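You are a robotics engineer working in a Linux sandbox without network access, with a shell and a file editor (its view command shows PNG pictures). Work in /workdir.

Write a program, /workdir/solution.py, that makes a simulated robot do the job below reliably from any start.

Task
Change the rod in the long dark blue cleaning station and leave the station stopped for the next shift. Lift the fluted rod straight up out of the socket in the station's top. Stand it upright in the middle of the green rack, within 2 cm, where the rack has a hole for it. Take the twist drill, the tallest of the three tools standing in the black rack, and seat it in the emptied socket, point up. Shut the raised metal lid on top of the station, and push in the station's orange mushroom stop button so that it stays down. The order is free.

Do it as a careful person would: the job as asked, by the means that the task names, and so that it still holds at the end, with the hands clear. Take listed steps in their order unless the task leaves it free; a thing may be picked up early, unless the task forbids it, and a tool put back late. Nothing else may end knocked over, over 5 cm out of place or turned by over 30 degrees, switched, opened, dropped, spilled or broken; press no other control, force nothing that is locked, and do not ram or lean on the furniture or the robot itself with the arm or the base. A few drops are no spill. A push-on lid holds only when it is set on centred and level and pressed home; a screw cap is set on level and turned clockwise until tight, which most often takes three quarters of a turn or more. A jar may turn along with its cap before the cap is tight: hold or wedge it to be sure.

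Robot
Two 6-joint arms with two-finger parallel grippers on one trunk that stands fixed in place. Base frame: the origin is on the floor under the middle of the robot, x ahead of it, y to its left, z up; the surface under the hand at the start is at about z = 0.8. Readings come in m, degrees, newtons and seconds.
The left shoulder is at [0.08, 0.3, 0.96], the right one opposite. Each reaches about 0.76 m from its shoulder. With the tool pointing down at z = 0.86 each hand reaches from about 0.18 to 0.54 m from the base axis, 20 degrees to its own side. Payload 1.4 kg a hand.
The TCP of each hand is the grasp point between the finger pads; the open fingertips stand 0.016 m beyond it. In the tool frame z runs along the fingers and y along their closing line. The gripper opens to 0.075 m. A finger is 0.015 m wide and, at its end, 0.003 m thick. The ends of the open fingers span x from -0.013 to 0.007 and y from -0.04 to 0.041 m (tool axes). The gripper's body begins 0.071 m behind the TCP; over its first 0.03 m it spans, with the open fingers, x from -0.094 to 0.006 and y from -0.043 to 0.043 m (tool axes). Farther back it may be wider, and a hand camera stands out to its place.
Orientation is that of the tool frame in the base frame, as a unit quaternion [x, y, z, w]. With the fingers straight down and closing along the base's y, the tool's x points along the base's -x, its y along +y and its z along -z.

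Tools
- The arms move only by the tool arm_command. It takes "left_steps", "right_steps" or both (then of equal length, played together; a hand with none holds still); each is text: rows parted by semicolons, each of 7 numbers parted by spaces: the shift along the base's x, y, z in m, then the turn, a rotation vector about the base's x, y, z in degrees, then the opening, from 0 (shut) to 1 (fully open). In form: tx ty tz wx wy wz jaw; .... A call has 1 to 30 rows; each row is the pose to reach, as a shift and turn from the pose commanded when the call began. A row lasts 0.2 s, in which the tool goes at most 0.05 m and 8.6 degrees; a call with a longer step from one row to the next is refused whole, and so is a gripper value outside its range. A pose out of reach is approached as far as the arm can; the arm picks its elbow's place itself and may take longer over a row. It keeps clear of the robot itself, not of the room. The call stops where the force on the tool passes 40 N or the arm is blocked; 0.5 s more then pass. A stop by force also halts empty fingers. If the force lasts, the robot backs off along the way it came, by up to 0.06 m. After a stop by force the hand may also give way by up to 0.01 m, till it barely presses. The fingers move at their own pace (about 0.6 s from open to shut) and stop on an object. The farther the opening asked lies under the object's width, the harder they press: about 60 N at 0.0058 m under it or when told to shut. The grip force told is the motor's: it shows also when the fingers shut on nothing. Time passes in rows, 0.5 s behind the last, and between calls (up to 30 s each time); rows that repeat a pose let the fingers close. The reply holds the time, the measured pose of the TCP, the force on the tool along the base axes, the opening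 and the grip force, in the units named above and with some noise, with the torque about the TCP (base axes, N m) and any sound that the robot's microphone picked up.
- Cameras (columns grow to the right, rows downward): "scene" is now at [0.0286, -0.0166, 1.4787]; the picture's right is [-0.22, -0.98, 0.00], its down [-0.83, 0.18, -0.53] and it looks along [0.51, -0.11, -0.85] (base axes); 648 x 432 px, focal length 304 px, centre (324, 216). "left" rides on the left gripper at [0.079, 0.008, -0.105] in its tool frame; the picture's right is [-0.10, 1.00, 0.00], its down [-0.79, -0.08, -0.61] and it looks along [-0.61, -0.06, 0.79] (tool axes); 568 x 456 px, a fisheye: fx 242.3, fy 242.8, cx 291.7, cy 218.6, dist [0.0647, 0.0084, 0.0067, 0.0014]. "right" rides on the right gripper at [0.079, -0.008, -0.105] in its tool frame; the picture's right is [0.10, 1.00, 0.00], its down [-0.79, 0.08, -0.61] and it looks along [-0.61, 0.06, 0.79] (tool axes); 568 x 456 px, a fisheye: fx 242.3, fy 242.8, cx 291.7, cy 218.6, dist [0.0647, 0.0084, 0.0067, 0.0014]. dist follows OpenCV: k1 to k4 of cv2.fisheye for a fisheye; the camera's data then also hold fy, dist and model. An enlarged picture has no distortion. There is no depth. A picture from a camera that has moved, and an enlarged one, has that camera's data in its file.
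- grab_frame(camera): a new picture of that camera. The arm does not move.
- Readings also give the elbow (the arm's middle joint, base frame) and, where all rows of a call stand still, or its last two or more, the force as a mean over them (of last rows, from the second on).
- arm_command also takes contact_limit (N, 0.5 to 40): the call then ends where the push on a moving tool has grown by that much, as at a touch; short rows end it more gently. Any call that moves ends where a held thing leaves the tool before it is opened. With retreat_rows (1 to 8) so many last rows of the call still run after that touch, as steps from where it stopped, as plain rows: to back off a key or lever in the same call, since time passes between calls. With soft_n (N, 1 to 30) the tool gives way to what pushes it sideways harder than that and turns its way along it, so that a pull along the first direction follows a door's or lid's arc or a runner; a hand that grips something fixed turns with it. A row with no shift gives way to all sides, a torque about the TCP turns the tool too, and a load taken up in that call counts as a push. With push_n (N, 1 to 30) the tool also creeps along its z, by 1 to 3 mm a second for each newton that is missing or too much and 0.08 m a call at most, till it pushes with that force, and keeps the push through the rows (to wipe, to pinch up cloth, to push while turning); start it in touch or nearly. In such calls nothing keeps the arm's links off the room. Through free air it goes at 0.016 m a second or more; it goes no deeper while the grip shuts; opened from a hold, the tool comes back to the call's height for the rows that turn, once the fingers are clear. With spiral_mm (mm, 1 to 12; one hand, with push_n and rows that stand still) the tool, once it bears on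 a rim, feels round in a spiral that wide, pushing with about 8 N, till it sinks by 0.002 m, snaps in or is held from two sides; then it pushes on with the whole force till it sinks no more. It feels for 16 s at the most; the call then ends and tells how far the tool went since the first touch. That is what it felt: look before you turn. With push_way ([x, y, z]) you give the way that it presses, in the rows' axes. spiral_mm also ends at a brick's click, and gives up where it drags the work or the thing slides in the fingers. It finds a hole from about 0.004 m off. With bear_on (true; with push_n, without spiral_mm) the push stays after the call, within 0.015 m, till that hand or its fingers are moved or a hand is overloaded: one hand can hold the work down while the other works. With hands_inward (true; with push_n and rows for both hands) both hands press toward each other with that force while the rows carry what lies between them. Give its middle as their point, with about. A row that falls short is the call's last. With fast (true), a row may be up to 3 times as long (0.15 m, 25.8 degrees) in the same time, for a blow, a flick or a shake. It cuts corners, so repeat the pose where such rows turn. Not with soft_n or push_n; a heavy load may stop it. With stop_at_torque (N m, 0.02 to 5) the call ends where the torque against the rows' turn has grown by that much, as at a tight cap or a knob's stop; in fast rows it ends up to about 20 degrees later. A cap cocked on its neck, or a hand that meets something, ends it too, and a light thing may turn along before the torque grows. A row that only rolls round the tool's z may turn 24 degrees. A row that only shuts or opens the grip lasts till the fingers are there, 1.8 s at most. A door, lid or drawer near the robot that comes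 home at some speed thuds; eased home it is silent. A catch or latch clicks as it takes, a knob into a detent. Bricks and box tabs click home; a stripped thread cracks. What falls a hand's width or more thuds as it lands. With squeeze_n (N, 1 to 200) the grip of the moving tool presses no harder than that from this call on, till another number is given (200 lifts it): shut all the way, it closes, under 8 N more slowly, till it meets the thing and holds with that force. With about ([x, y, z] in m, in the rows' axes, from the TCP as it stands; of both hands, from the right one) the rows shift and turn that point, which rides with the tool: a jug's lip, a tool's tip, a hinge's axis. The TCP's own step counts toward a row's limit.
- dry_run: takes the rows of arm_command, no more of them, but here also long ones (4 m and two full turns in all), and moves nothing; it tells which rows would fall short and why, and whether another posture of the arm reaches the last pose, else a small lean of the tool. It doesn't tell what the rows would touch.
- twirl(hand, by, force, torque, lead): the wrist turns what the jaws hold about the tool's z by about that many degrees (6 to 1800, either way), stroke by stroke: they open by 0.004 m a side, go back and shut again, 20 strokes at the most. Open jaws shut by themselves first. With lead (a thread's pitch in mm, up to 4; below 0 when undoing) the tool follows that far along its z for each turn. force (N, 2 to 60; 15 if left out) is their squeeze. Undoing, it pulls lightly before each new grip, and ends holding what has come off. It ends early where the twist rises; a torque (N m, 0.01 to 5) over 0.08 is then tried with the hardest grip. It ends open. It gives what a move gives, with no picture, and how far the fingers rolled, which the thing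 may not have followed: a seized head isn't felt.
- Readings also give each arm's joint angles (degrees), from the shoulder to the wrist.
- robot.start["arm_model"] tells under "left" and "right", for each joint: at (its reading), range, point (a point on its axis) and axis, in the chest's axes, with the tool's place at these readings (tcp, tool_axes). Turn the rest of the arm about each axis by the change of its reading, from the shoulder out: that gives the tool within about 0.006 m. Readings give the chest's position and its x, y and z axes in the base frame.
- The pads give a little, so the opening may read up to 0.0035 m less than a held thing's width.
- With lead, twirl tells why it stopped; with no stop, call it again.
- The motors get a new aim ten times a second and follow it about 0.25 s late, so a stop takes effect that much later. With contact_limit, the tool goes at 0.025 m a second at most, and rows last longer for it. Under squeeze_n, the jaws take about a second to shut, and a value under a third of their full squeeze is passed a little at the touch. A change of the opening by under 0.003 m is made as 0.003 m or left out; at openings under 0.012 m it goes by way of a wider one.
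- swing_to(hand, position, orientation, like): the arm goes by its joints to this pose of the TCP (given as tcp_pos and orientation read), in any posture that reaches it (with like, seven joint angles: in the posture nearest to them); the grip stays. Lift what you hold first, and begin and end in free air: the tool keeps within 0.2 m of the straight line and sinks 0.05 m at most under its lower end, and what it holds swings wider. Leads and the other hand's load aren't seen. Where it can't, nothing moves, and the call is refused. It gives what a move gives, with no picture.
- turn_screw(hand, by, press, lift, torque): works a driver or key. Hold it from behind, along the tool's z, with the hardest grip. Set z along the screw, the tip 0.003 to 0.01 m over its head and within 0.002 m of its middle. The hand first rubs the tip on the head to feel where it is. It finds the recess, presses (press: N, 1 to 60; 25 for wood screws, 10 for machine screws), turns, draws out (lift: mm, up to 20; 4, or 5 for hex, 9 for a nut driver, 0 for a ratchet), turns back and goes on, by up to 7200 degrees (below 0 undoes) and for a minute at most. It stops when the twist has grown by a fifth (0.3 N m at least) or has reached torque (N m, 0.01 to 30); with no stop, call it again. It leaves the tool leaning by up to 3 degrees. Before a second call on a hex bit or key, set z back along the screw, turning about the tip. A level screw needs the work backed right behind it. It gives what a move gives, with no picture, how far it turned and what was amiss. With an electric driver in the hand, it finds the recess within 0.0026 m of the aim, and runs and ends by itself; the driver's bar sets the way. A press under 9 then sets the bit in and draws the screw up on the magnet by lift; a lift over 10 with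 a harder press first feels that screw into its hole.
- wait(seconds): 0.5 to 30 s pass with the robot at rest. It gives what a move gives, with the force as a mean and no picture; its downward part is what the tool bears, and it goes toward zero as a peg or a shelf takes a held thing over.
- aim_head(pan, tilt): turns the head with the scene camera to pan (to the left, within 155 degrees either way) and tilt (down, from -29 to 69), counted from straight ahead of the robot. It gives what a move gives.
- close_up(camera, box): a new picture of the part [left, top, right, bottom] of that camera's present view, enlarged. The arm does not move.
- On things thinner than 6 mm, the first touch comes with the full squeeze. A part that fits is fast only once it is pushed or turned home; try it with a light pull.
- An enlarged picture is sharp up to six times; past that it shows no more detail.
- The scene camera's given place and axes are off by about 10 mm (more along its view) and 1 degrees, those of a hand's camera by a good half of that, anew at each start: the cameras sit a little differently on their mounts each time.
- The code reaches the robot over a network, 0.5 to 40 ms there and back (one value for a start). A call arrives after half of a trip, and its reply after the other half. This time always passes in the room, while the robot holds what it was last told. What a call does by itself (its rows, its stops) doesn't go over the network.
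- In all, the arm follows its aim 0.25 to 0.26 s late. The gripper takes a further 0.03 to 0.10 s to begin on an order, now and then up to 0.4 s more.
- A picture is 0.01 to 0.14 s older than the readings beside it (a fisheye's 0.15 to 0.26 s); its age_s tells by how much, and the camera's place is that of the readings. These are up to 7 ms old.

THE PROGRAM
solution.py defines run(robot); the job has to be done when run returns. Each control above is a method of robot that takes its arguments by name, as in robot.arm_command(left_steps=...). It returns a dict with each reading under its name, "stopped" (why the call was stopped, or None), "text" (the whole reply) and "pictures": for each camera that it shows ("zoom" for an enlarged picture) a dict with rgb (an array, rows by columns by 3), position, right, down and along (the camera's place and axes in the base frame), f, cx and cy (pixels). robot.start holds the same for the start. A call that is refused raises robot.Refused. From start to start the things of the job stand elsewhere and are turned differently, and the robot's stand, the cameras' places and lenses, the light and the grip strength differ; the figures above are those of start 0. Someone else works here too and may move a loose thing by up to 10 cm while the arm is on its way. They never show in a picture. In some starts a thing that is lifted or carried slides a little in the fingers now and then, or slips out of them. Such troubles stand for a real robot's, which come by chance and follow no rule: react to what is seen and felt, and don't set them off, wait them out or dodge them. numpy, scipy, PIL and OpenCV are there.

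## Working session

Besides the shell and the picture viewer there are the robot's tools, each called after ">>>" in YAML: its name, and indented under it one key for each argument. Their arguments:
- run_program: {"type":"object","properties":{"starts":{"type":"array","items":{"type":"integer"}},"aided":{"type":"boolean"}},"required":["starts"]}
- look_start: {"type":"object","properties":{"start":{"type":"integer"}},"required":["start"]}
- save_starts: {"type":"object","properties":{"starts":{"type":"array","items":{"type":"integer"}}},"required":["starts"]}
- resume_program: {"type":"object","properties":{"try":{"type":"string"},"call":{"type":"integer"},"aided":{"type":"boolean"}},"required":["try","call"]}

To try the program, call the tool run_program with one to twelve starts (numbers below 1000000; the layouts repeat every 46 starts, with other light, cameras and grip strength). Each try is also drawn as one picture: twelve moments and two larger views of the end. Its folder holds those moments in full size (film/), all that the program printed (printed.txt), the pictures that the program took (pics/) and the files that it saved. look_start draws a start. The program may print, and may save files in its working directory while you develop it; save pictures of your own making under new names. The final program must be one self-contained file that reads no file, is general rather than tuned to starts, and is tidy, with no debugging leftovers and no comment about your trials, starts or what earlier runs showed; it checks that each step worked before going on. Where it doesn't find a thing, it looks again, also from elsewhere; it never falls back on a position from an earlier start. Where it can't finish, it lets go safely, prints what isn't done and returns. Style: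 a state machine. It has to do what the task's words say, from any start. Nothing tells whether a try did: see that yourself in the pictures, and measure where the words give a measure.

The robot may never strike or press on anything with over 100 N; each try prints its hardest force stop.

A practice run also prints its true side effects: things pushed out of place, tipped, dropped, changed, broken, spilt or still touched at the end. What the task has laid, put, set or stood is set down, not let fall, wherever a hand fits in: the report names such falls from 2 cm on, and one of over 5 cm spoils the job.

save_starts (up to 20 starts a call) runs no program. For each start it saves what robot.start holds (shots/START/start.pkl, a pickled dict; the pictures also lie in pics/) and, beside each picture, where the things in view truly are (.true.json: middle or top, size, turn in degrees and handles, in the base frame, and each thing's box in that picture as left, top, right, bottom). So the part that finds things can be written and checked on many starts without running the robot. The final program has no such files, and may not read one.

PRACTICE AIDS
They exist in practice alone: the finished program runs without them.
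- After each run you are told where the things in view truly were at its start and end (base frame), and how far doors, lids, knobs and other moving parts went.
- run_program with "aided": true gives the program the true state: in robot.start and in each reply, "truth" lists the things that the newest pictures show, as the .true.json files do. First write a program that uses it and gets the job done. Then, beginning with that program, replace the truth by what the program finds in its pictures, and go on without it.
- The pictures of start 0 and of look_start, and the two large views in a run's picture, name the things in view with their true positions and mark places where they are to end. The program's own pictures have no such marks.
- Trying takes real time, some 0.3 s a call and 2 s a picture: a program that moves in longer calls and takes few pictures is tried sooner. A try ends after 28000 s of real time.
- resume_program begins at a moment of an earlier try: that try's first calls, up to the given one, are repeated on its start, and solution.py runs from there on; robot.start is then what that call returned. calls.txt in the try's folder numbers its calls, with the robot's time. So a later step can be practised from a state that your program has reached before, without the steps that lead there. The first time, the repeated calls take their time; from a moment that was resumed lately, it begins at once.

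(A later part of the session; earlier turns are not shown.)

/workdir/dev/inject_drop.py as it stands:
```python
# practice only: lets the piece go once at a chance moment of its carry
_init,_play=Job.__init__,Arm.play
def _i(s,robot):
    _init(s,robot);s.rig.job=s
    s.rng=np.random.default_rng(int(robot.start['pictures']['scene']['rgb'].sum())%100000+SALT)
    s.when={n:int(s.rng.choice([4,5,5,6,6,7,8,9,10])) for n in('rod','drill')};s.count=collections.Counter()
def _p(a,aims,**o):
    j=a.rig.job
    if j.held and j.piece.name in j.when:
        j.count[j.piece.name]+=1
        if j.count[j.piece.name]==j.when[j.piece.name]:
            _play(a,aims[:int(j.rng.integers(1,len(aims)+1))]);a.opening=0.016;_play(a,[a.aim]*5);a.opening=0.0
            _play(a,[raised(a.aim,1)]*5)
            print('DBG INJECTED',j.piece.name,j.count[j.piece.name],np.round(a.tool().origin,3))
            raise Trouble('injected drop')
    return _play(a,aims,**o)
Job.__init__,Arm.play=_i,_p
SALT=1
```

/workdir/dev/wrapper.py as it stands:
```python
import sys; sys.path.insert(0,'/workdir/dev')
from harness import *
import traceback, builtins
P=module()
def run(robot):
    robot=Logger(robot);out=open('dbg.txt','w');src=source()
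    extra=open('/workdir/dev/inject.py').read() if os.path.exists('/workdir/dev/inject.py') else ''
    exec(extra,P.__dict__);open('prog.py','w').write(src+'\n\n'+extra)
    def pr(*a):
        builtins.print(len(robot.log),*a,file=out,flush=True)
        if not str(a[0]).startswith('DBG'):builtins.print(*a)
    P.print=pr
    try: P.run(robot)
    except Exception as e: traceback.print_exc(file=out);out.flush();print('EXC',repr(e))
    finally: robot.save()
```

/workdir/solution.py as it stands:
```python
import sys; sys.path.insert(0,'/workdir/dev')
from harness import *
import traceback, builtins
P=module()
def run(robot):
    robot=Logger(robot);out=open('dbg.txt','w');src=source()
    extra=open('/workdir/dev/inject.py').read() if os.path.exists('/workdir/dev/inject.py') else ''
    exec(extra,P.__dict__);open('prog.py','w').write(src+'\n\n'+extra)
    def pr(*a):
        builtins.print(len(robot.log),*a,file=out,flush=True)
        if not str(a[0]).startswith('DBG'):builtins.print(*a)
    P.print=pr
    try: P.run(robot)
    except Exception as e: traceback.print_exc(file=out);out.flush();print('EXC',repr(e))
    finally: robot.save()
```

```bash
cd /workdir; cat src/p2_vision.py
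```

```text
# The racks: spacing of the holes, their bore and chamfer, and the height of the top.
PITCH, BORE, CHAMFER, RACK_TOP = 0.038, 0.0055, 0.0008, TABLE + 0.034

# The station: height of its top, the ring round the socket, the stop button with its disc, and the
# socket's place as seen from that button along the station's own axes.
STATION_TOP = TABLE + 0.0745
RING_RADIUS, RING_WALL = 0.01255, 0.0004
DISC_RADIUS, CAP_RADIUS, CAP_HEIGHT, CAP_TRAVEL = 0.036, 0.0213, 0.03, 0.006
BUTTON_TO_SOCKET = np.array([0.046, 0.398, 0.0])

ROD_RADIUS, ROD_CHAMFER = 0.005, 0.0005
GRAZING = 0.09
FINGERTIPS = np.array([[0.004, -0.039, 0.016], [0.004, 0.039, 0.016]])

# Colour blends that tell a thing from its surroundings.
BRIGHT = np.array([0.33, 0.34, 0.33])
GREY_ON_BLUE = np.array([1.0, 0.0, -0.75])
YELLOW = np.array([0.3, 0.7, -1.0])
ORANGE = np.array([1.0, -1.0, 0.0])

# How far a frame may be off along and about its own axes.
LOOSE = np.array([0.03, 0.03, 0.03, 0.1, 0.1, 0.3])
FROM_HEAD = np.array([0.1, 0.1, 0.01, 0.01, 0.01, 0.3])
TIGHT = np.array([0.002, 0.004, 0.002, 0.02, 0.004, 0.02])


def circle(count):
    angles = np.arange(count) * 2 * np.pi / count
    return np.stack([np.cos(angles), np.sin(angles), np.zeros(count)], 1)


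def overhead(view, frame, half, cell):
    """The picture laid onto a frame's x-y plane: colours, what the picture covers, and local places."""
    along = [np.arange(-h, h + cell / 2, cell) for h in np.broadcast_to(half, 2)]
    local = np.stack(np.meshgrid(*along, [0.0], indexing='ij'), -1)[:, :, 0]
    pixels = view.project(frame(local))
    return view.sample(pixels), view.shows(pixels), local


def mean_under(image, mask):
    return cv2.filter2D(image.astype(np.float32), -1, (mask / mask.sum()).astype(np.float32))


def peaks(score, apart, least):
    """Indices of the local maxima of a score, the best first."""
    found = np.argwhere((score == ndimage.maximum_filter(score, apart)) & (score > least))
    return found[np.argsort(-score[tuple(found.T)])]


def settle(frame, misses, spread, scale, guess=None):
    """The frame near this one that makes misses(frame) small; spread is how far it may be off."""
    hop = frame.inverse() * (guess or frame)
    fit = least_squares(lambda x: np.r_[misses(frame.moved(x * spread)), x * scale],
                        np.r_[hop.origin, rotvec(hop.axes)] / spread, loss='soft_l1', f_scale=scale, max_nfev=40)
    return frame.moved(fit.x * spread)


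def outward(view, frame, points, tangents):
    """Pixels of the points of an anticlockwise outline, and its outward normals there."""
    pixels = view.project(frame(points))
    along = unit(view.project(frame(points + 1e-4 * tangents)) - pixels)
    return pixels, along[..., ::-1] * [-1, 1]


def edge_offsets(view, pixels, normals, reach, contrast):
    """How far along each normal the strongest edge lies, in pixels, and its strength; zero for none."""
    offsets = np.arange(-reach - 3, reach + 3.1, 0.5)
    across = pixels[:, None] + normals[:, None] * offsets[:, None]
    strip = np.mean([view.sample(across + k * normals[:, None, ::-1] * [-1, 1]) for k in (-1, 0, 1)], 0)
    strength = contrast(2 * ndimage.gaussian_filter1d(strip, 2.0, axis=1, order=1)[:, 6:-6])
    top = strength.argmax(1)
    inner = np.clip(top, 1, strength.shape[1] - 2)
    before, peak, after = (strength[np.arange(len(top)), inner + k] for k in (-1, 0, 1))
    shift = 0.5 * (after - before) / np.maximum(2 * peak - before - after, 1e-6)
    return offsets[inner + 6] + np.clip(shift, -1, 1) * 0.5, peak * (top == inner)


def fit_outline(view, frame, outline, contrast, reach, spread):
    """Fits a thing to its outline in a picture. Gives its frame, and which points of the outline were seen.

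    outline(eye) gives points and tangents in the thing's frame; contrast rates a colour change outward.
    The search goes by reach across, up and along the line of sight.
    """
    points, tangents = outline(frame.local(view.camera.origin))
    pixels, normals = outward(view, frame, points, tangents)
    way = frame(points.mean(0)) - view.camera.origin
    sight, across = unit(way), unit(np.cross(frame.up, way))
    pixel = np.linalg.norm(way) / view.focal[0]
    blur = max(1.2, max(reach[:2]) / pixel / 20)
    steps = np.array([1, 1, 1.5 * view.focal[0] / np.ptp(pixels, axis=0).max()]) * pixel * blur
    counts = (np.array(reach) / steps).astype(int)
    shifts = np.stack(np.meshgrid(*[np.arange(-n, n + 1) for n in counts]), -1).reshape(-1, 3) * steps
    shifts = shifts @ [across, np.cross(sight, across), sight]
    smooth = copy.copy(view)
    smooth.rgb = cv2.GaussianBlur(view.rgb, (0, 0), blur)
    scores = []
    for some in np.array_split(shifts, len(shifts) // 2000 + 1):
        trial = view.project(frame(points) + some[:, None])
        change = smooth.sample(trial + normals * blur) - smooth.sample(trial - normals * blur)
        scores.append(np.sqrt(np.maximum(contrast(change), 0) * view.shows(trial)).mean(1))
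    fitted = frame.shifted(shifts[np.argmax(np.concatenate(scores))])
    for window in (2 * blur + 2, 3, 2.5):
        points, tangents = outline(fitted.local(view.camera.origin))
        pixels, normals = outward(view, fitted, points, tangents)
        offset, strength = edge_offsets(view, pixels, normals, window, contrast)
        seen = view.shows(pixels) & (strength > max(1.0, 0.15 * np.percentile(strength, 80)))
        found = pixels + normals * offset[:, None]

        def misses(trial):
            return np.sum((view.project(trial(points)) - found) * normals, 1) * seen

        fitted = settle(frame, misses, spread, 0.4, fitted)
    return fitted, seen & (np.abs(misses(fitted)) < 0.8)


def brighter(change):
    return change @ BRIGHT


def fit_disc(view, near, radius, contrast, reach, spread):
    """Fits a thin disc, which cannot be seen to turn about its axis. Gives its frame and the share of its rim seen."""
    def outline(eye):
        spokes = circle(72)
        return spokes * radius - RING_WALL * np.outer(spokes @ eye > 0, UP), np.cross(UP, spokes)

    frame, seen = fit_outline(view, near, outline, contrast, reach, np.r_[spread[:5], 1e-4])
    print('DBG round', radius, round(seen.mean(), 2), np.round(1000 * near.local(frame.origin), 1))
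    return frame, seen.mean()


def first_edges(pictures, plain):
    """Rows and columns of the edges, common to most pictures, that the rows meet after so many cells of plain ground."""
    change = ndimage.gaussian_filter(pictures, (0, 4, 2.5, 0), order=(0, 0, 1, 0))
    strength = np.median(np.linalg.norm(change, axis=-1), 0)
    earlier = np.roll(ndimage.maximum_filter1d(strength, plain), plain // 2 + 8, axis=1)
    return np.nonzero((strength == ndimage.maximum_filter1d(strength, 9))
                      & (strength > 1.2) & (earlier < np.maximum(1.2, strength / 4)))


class Silhouette:
    """The outline of a mirroring rod that stands near a frame's z axis, on the plane there that faces the camera."""

    def __init__(self, views, frame, low, high):
        self.eye = frame.local(views[0].camera.origin)
        self.aside = unit(np.cross(UP, self.eye))
        self.cell = max(0.5 * np.linalg.norm(self.eye) / views[0].focal[0], 0.00005)
        count = int(0.012 / self.cell)
        self.across, self.along = np.arange(-count, count + 1) * self.cell, np.arange(low, high, self.cell)
        plane = self.along[:, None, None] * UP + self.across[:, None] * self.aside
        self.pictures = np.array([view.sample(view.project(frame(plane))) for view in views])
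        edges = [first_edges(self.pictures[:, :, ::way][:, :, :count * 9 // 10], count // 14) for way in (1, -1)]
        votes = [ndimage.gaussian_filter1d(np.bincount(columns, 0.3 + rows / len(self.along), count), 2)
                 for rows, columns in edges]
        left, right = np.meshgrid(self.across[:count], -self.across[:count], indexing='ij')
        likely = np.exp(-((left + right) / 0.01) ** 2 - ((right - left - 2 * ROD_RADIUS) / 0.002) ** 2)
        pair = np.unravel_index(np.argmax(np.outer(*votes) * likely), likely.shape)
        self.flanks = []
        for way, column, (rows, columns) in zip((1, -1), pair, edges):
            straight = np.abs(columns - column) <= 4
            self.flanks.append((self.along[rows[straight]], way * self.across[columns[straight]]))

    def shares(self, low, high):
        """How much of each flank is seen between two heights."""
        return np.array([np.sum((along > low) & (along < high)) for along, _ in self.flanks]) * self.cell / (high - low)

    def sides(self, low, high):
        return np.array([across[(along > low) & (along < high)].mean() for along, across in self.flanks])

    def stands(self):
        """Whether a rod runs through the whole picture, by its flanks or by being darker than what is beside it."""
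        ends, shade = self.along[[0, -1]], np.log(self.pictures[0] @ BRIGHT + 15)
        left, core, right = (np.median(shade[:, np.abs(self.across - middle) < 0.003], 1) for middle in (-0.011, 0, 0.011))
        shares, darker = self.shares(*ends), np.median(np.minimum(left, right) - core)
        print('DBG stands', np.round(shares, 2), round(darker, 2))
        return darker > 0.25 or (shares.sum() > 1.25 and abs(np.ptp(self.sides(*ends)) - 2 * ROD_RADIUS) < 0.0012)

    def foot(self):
        """How plainly the rod's lower end shows, and its middle or None. The rod's width tells its distance."""
        if self.shares(*self.along[[0, -1]]).min() < 0.08:
            return 0.0, None
        distance, radius = np.hypot(*self.eye[:2]), ROD_RADIUS - ROD_CHAMFER
        offsets = self.across - self.sides(*self.along[[0, -1]]).mean()
        inner = np.abs(offsets) < 0.8 * radius
        columns, rows = first_edges(self.pictures.swapaxes(1, 2)[:, inner], 1)
        slope = self.eye[2] / distance
        votes = self.along[rows] + slope * np.sqrt(radius ** 2 - offsets[inner][columns] ** 2)
        ends = np.arange(self.along[0] + 0.003, self.along[-1] - 0.008, self.cell)
        arc = np.sum(np.abs(votes - ends[:, None]) < 3 * self.cell, 1) / inner.sum()
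        begins = [np.mean(self.shares(end + 0.0007, end + 0.0037) - self.shares(end - 0.003, end)) for end in ends]
        best = np.argmax(ndimage.gaussian_filter1d(arc, 1.5) + begins)
        end = ends[best]
        flanks = self.shares(end, end + 0.008)
        print('DBG foot', round(arc[best], 2), round(begins[best], 2), flanks)
        if min(arc[best], begins[best]) < 0.2 or flanks.min() < 0.15 or arc[best] + begins[best] < 0.8:
            return 0.0, None
        sides = self.sides(end, end + 0.008)
        lowest = sides.mean() * self.aside + (end - slope * radius) * UP
        nearest = self.eye + (2 * ROD_RADIUS / np.ptp(sides) - radius / distance) * (lowest - self.eye)
        return arc[best] + begins[best] + flanks.mean(), nearest - radius * np.cross(self.aside, UP)


def dark_spots(view, frame, half):
    """Hole-sized dark spots on a frame's plane: local places and the colour round each."""
    cell = 0.001
    colour, seen, local = overhead(view, frame, half, cell)
    shade = np.log(colour.max(-1) + 6)
    across, down = np.mgrid[-12:13, -12:13] * cell
    radius, angle = np.hypot(across, down) / (BORE + CHAMFER), np.arctan2(down, across)
    ring = (radius > 1.3) & (radius < 1.8)
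    around = np.sort([mean_under(shade, ring & (np.cos(angle - k * np.pi / 4) > 0.9)) for k in range(8)], 0)
    score = (around[0] + around[1]) / 2 - mean_under(shade, radius < 0.62)
    found = tuple(peaks(score * ndimage.binary_erosion(seen, iterations=8), 15, 0.18)[:80].T)
    return local[found], mean_under(colour, ring)[found]


def greenness(colour):
    return (colour[..., 1] - np.maximum(colour[..., 0], colour[..., 2])) / (colour[..., 1] + 10)


def match_grid(spots, columns, rows, slack):
    """The best grid of holes among the spots: which spots, and their cells counted from the middle."""
    best = (0.0, [], [])
    flat = spots[:, :2]
    terms = np.c_[flat, np.ones(len(flat))]
    last = np.array([columns - 1, rows - 1])
    for corner in flat:
        steps = flat - corner
        near = steps[np.abs(np.log(np.linalg.norm(steps, axis=1) / PITCH + 1e-9)) < slack]
        for a, b in itertools.permutations(near, 2):
            if (a[0] * b[1] - a[1] * b[0]) < np.cos(1.2 * slack) * np.linalg.norm(a) * np.linalg.norm(b):
                continue
            cells = steps @ np.linalg.inv([a, b])
            for tolerance in (0.2, 0.25, 0.2):
                whole = np.round(cells)
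                hit = (np.linalg.norm(cells - whole, axis=1) < tolerance) & (np.abs(whole).max(1) <= 3)
                cells = terms @ np.linalg.lstsq(terms[hit], whole[hit], rcond=None)[0]
            worth = hit * (1 - 2 * np.linalg.norm(cells - whole, axis=1))
            for start in itertools.product(range(1 - columns, 1), range(1 - rows, 1)):
                index = whole - start
                inside = hit & (index >= 0).all(1) & (index <= last).all(1)
                if worth[inside].sum() > best[0] and (np.ptp(index[inside], axis=0) == last).all():
                    best = (worth[inside].sum(), np.flatnonzero(inside), index[inside] - last / 2)
    return best[1:]


class Rack:
    """A block with a grid of holes. Its frame lies in the middle of its top; tools maps holes to heights."""

    depth, rim, opening = 0.026, BORE, 0.03

    def __init__(self, name, rows, green):
        self.name, self.rows, self.green = name, rows, green
        self.holes = np.array([[i - 1, j - (rows - 1) / 2, 0] for i in range(3) for j in range(rows)]) * PITCH
        self.high = np.array([3, rows]) * PITCH / 2 + 0.001
        self.low = -self.high
        self.frame, self.tools, self.overview = None, {}, None

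    def find(self, view, near, half, slack, spread):
        """The rack's frame if the picture shows it within half of the frame near, else None."""
        spots, colours = dark_spots(view, near, half)
        spots = spots[(greenness(colours) > 0.1) == self.green]
        used, cells = match_grid(spots, 3, self.rows, slack)
        if len(used) < self.rows + 3:
            return None
        model, places = np.c_[cells * PITCH, np.zeros(len(cells))], spots[used]
        product = (model - model.mean(0)).T @ (places - places.mean(0))
        angle = np.arctan2(product[0, 1] - product[1, 0], product[0, 0] + product[1, 1])
        frame = Frame(near(places.mean(0) - spin(2, angle) @ model.mean(0)), near.axes @ spin(2, angle))
        pixels = view.project(near(places))
        frame = settle(frame, lambda f: (view.project(f(model)) - pixels).ravel(), spread, 1.0)
        if np.median(np.linalg.norm(view.meet(pixels, frame) - model, axis=1)) > 0.002:
            return None
        alike = np.pi / 2 if self.rows == 3 else np.pi
        return frame * Frame(np.zeros(3), spin(2, -alike * np.round(angle / alike)))

    def outline(self, eye):
        """The edge of each hole's dark part: its bore, or its rim where that hides the chamfer."""
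        spokes = circle(16)
        hidden = ((eye - self.holes) @ spokes.T > eye[2])[..., None]
        points = self.holes[:, None] + spokes * BORE + CHAMFER * np.where(hidden, spokes, -UP)
        return points.reshape(-1, 3), np.tile(np.cross(UP, spokes), (len(self.holes), 1))

    def refine(self, view, near, reach, spread, whole=False):
        """The frame fitted to the holes in the picture, or None if they don't bear it out, or the whole of it if asked."""
        frame, seen = fit_outline(view, near, self.outline, brighter, reach, spread)
        counts = seen.reshape(-1, 16).sum(1) * (unit(near.local(view.camera.origin) - self.holes)[:, 2] > GRAZING)
        print('DBG holes', counts, np.round(1000 * near.local(frame.origin), 1))
        grid = counts.reshape(3, -1)
        if whole and min(*grid[[0, -1]].max(1), *grid[:, [0, -1]].max(0)) < 6:
            return None
        return frame if np.maximum(counts - 6, 0).sum() >= 20 else None

    @staticmethod
    def hides_top(view, frame, hole):
        """Whether something hides the rack's plain top right behind a hole."""
        way = unit((frame.local(view.camera.origin) - hole) * [1, 1, 0])
        patch = np.linspace(0.0085, 0.014, 8)[:, None, None] * way + np.outer(np.arange(-3, 4), np.cross(UP, way)) / 1000
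        behind, around = (np.log(view.sample(view.project(frame(hole + points))) @ BRIGHT + 15)
                          for points in (-patch, 0.012 * circle(32)))
        return np.abs(behind - np.median(around)).mean() > 0.18 or not view.shows(view.project(frame(hole)))

    def measure_tools(self, views):
        """Tells the height of what stands in each hole from pictures taken from different sides.

        A tool breaks up the plain ground over its hole in each of them, and ends in a tip that glints.
        """
        heights, offsets = np.arange(0.014, 0.085, 0.001), np.linspace(-0.0065, 0.0065, 27)
        self.tools = {}
        for index, hole in enumerate(self.holes):
            if not all(self.hides_top(view, frame, hole) for view, frame in views):
                continue
            busy, glint = [], []
            for view, frame in views:
                aside = unit(np.cross(UP, frame.local(view.camera.origin) - hole))
                pixels = view.project(frame(hole + heights[:, None, None] * UP + offsets[:, None] * aside))
                shade = ndimage.gaussian_filter(np.log(view.sample(pixels) @ BRIGHT + 15), 0.7)
                core = ndimage.uniform_filter1d(shade[:, 8:-8].mean(1), 5)
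                shown = view.shows(pixels).all(1)
                busy.append(np.where(shown, np.ptp(shade, axis=1), np.inf))
                glint.append(np.where(shown, core - np.roll(core, 11), np.inf))
            filled = np.cumsum(np.where(np.min(busy, 0) > 0.2, 1, -2)).argmax()
            if filled > 18:
                self.tools[index] = heights[18 + np.min(glint, 0)[18:filled + 1].argmax()] + 0.003


class Socket:
    """The socket in the station's top, known by the steel ring round it. Its frame has the station's axes."""

    name, depth, rim, opening = 'socket', 0.0185, RING_RADIUS, 0.04
    holes, low, high = np.zeros((1, 3)), np.array([-0.087, -0.46]), np.array([0.2, 0.45])

    def __init__(self):
        self.frame, self.tools = None, {}

    @staticmethod
    def fit(view, near, reach, spread):
        def contrast(change):
            return -change @ GREY_ON_BLUE + 0.3 * np.linalg.norm(change, axis=-1)

        return fit_disc(view, near, RING_RADIUS, contrast, reach, spread)

    def refine(self, view, near, reach, spread):
        """The frame fitted to the ring in the picture, or None if it doesn't bear it out."""
        frame, share = self.fit(view, near, reach, spread)
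        return frame if share > 0.5 and unit(near.local(view.camera.origin))[2] > GRAZING else None

    def find(self, view, near, half, spread):
        """The ring's frame within half of the frame near, or None."""
        cell = 0.001
        colour, seen, local = overhead(view, near, half + 0.02, cell)
        across, down = np.mgrid[-20:21, -20:21] * cell
        radius, angle = np.hypot(across, down) / RING_RADIUS, np.arctan2(down, across)
        grey, steps = colour @ GREY_ON_BLUE, []
        for k in range(8):
            sector = np.cos(angle - k * np.pi / 4) > 0.9
            steps.append(mean_under(grey, sector & (abs(radius - 0.75) < 0.13))
                         - mean_under(grey, sector & (abs(radius - 1.35) < 0.2)))
        score = np.sort(steps, 0)[1:4].mean(0) * seen
        fits = [self.fit(view, Frame(near(local[tuple(index)]), near.axes), (0.002, 0.002, 0.05), spread)
                for index in peaks(score, 15, 5)[:3]]
        frame, share = max(fits, key=lambda fit: fit[1], default=(None, 0))
        return frame if share > 0.6 else None


def yellowish(colour):
    red, green, blue = np.moveaxis(colour, -1, 0)
    return (blue < 0.8 * green) & (green > 0.75 * red) & (red > 0.8 * green) & (green > 90)


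def find_button(view, near, half, spread):
    """The frame of the yellow disc under the orange stop button within half of the frame near, or None."""
    cell = 0.003
    colour, seen, local = overhead(view, near, np.add(half, 0.06), cell)
    red, green, blue = np.moveaxis(colour, -1, 0)
    radius = np.hypot(*np.mgrid[-29:30, -29:30]) * cell

    def share(mask, low, high):
        ring = (radius >= low) & (radius < high)
        return mean_under(mask & seen, ring) / np.maximum(mean_under(seen, ring), 0.5)

    score = (share(yellowish(colour), 0.02, 0.035) * share(blue > 1.1 * red, 0.042, 0.052)
             * (share((red > 1.2 * green) & (red > 1.4 * blue) & (red > 110), 0, 0.085) > 0.02))
    for index in peaks(score, 15, 0.15)[:2]:
        frame, share = fit_disc(view, Frame(near(local[tuple(index)]), near.axes), DISC_RADIUS,
                                lambda change: -change @ YELLOW, (0.012, 0.012, 0.08), spread)
        if share > 0.45:
            return frame
    return None


def cap_height(view, disc):
    """How high the top of the orange cap stands over its disc, from the cap's far outline."""
    rim = circle(48) * CAP_RADIUS
    rim = rim[rim @ unit(disc.local(view.camera.origin) * [1, 1, 0]) < -0.5 * CAP_RADIUS]
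    heights = np.arange(0.012, 0.036, 0.0002)
    orange = view.sample(view.project(disc(rim + heights[:, None, None] * UP))) @ ORANGE
    return heights[np.argmin(ndimage.gaussian_filter1d(orange.mean(1), 2, order=1))]


def station_turn(view, button):
    """The station's turn about the vertical, from the front edge of its blue body."""
    near = Frame(button + [-0.05, 0.3, 0])
    colour, seen, local = overhead(view, near, (0.2, 0.3), 0.004)
    blue = (colour[..., 2] > 1.45 * colour[..., 0] + 4) & (colour[..., 2] > colour[..., 1]) & seen
    blue = ndimage.binary_opening(blue, np.ones((3, 3)))
    front = local[blue.argmax(0), np.arange(blue.shape[1])][blue.any(0)]
    if len(front) < 40:
        return 0.0
    gap = len(front) // 2
    steps = front[gap:] - front[:-gap]
    return -np.median(np.arctan2(steps[:, 0], steps[:, 1]))


def find_fingertips(shade, middle):
    """Pixels of the open fingertips left and right of a column, where shade is 1 for the ground; or None."""
    labels, _ = ndimage.label(ndimage.binary_opening(shade < 0.65, np.ones((3, 3))))
    lower = labels[len(labels) // 2:]
    sizes = np.bincount(lower.ravel(), minlength=labels.max() + 1)
    rows, columns = np.nonzero((labels > 0) & (sizes[labels] > 500))
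    tips = []
    for side in (columns < middle, columns > middle):
        if not side.any():
            return None
        tips.append([columns[side & (rows <= rows[side].min() + 3)].mean(), rows[side].min()])
    return np.array(tips)


class Scan:
    """Enlarged pictures of the bench from the head, laid side by side onto the table's plane."""

    cell = 0.00125

    def __init__(self, views, frame, half):
        total, cover = 0.0, 1e-6
        for view in views:
            colour, seen, local = overhead(view, frame, half, self.cell)
            total, cover = total + np.log(colour + 15) * seen[..., None], cover + seen[..., None]
        self.shade = ndimage.gaussian_filter(total / cover, (0.8, 0.8, 0))
        self.frame, self.places, self.eye = frame, frame(local), views[0].camera.origin

    def novelty(self, before):
        """From 0 to 1, how plainly each place shows a thing that an earlier scan did not."""
        def spread(shade, size):
            return ndimage.minimum_filter(shade, (size, size, 1)), ndimage.maximum_filter(shade, (size, size, 1))

        shade = self.shade - np.median(self.shade - before.shade, (0, 1))
        (low, high), (dark, bright) = spread(before.shade, 3), spread(shade, 9)
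        change = np.maximum(low - shade, shade - high).max(-1)
        return np.clip(np.minimum(change / 0.12, (bright - dark).max(-1) / 0.25) - 1, 0, 1)

    def new_bars(self, before):
        """The ends of the long things that an earlier scan did not show, the plainest first."""
        novelty = self.novelty(before)
        labels, _ = ndimage.label(ndimage.gaussian_filter(novelty, 3) > 0.12)
        sizes = np.bincount(labels.ravel(), novelty.ravel() * (labels.ravel() > 0))
        bars = []
        for label in np.argsort(-sizes)[:4]:
            points = self.places[(labels == label) & (novelty > 0.3)]
            if sizes[label] > 50:
                middle = points.mean(0)
                way = np.linalg.svd(points - middle, full_matrices=False)[2][0]
                bars.append(middle + np.outer(np.percentile((points - middle) @ way, [0.5, 99.5]), way))
        return [ends for ends in bars if 0.025 < np.linalg.norm(ends[1] - ends[0]) < 0.17]

    def room(self, front):
        """How far each place lies from all that is not bare table, which reaches no farther than x = front."""
        slope = np.hypot(*(ndimage.gaussian_filter(self.shade, (1.5, 1.5, 0), order=order)
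                           for order in ((1, 0, 0), (0, 1, 0)))).max(-1)
        edges = ndimage.binary_dilation(slope > 0.045, iterations=4, border_value=1)
        labels, _ = ndimage.label(~edges & (self.places[..., 0] < front))
        return ndimage.distance_transform_edt(labels == 1 + np.bincount(labels.ravel())[1:].argmax()) * self.cell


def fit_bar(view, ends, reach):
    """Fits a lying rod to a picture, within reach of where its ends are thought to be.

    Gives how plainly it shows, its ends, and how much more fluted its second half is than its first.
    """
    cell, middle, length = 0.0005, ends.mean(0), np.linalg.norm(ends[1] - ends[0])
    way, sight = (ends[1] - ends[0]) / length, unit(middle - view.camera.origin)
    normal = unit(sight - (sight @ way) * way)
    shown = int((length + ROD_RADIUS * abs(sight @ way) / (sight @ normal)) / cell)
    along, across = (np.arange(-half, half, cell) for half in (shown * cell / 2 + reach + 0.012, reach + 0.012))
    off = np.hypot(np.maximum(np.abs(along)[:, None], 0), across) / reach
    fits = []
    for angle in np.radians(np.arange(-6, 6.1, 1.5)):
        lengthwise = turn(angle * normal) @ way
        plane = middle + along[:, None, None] * lengthwise + across[:, None] * np.cross(normal, lengthwise)
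        shade = np.log(view.sample(view.project(plane)) + 15)
        streaks = np.linalg.norm(ndimage.gaussian_filter(shade, (2, 1, 0), order=(0, 1, 0)), axis=-1)
        streaks = ndimage.uniform_filter1d(np.sqrt(streaks), 21, axis=1)
        band = streaks - 0.5 * np.maximum(np.roll(streaks, 21, 1), np.roll(streaks, -21, 1))
        beyond = ndimage.uniform_filter1d(streaks, 16, axis=0)
        score = (ndimage.uniform_filter1d(band, shown, axis=0)
                 - 0.15 * sum(np.roll(beyond, side * (shown // 2 + 10), 0) for side in (-1, 1)))
        score = np.where(off < 1, score - 0.03 * off ** 2, -np.inf)
        row, column = np.unravel_index(score.argmax(), score.shape)
        core = shade[row - shown * 4 // 10:row + shown * 4 // 10, column - 7:column + 8]
        ripple = np.linalg.norm(ndimage.gaussian_filter(core, (1.5, 0.7, 0), order=(1, 0, 0)), axis=-1).mean(1)
        first, _, second = (np.median(part) for part in np.array_split(ripple, 3))
        found = plane[row, column] + np.outer([-0.5, 0.5], lengthwise) * length
        scale = (middle - view.camera.origin)[2] / (plane[row, column] - view.camera.origin)[2]
        fits.append((score[row, column], found + (scale - 1) * (plane[row, column] - view.camera.origin),
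                     np.log((second + 1e-6) / (first + 1e-6))))
    return max(fits, key=lambda fit: fit[0])
```

```bash
cd /workdir; grep -A14 Traceback runs/035_start206/dbg.txt | tail -8; cp dev/inject_drop.py dev/inject.py; sed -i 's/SALT=1/SALT=2/' dev/inject.py; cp dev/wrapper.py solution.py; cat dev/short.sh; ls dev/inject.py
```

```text
    return self.after_trouble(state)
           ~~~~~~~~~~~~~~~~~~^^^^^^^
  File "/tmp/prog_9878.py", line 1832, in after_trouble
    self.withdraw()
    ~~~~~~~~~~~~~^^
  File "/tmp/prog_9878.py", line 1217, in withdraw
    if not self.button or clearance(arm.tool(), self.blocks(), self.balls(arm)) > 0.025:
                          ~~~~~~~~~^^^^^^^^^^^^^^^^^^^^^^^^^^^^^^^^^^^^^^^^^^^^
#!/bin/bash
# short.sh run : the states and troubles of a try
grep -E "DBG (state|INJ|fetch|pinch|lay|ways)|^[0-9]+ [a-zA-Z_]+:|Not done|Error|Traceback" /workdir/runs/$1/dbg.txt | awk '$1>=75 || !/^[0-9]/' | sed 's/DBG //; s/state //' | cut -c1-${2:-60} | tr '\n' ';' | sed 's/;/; /g'; echo
dev/inject.py
```

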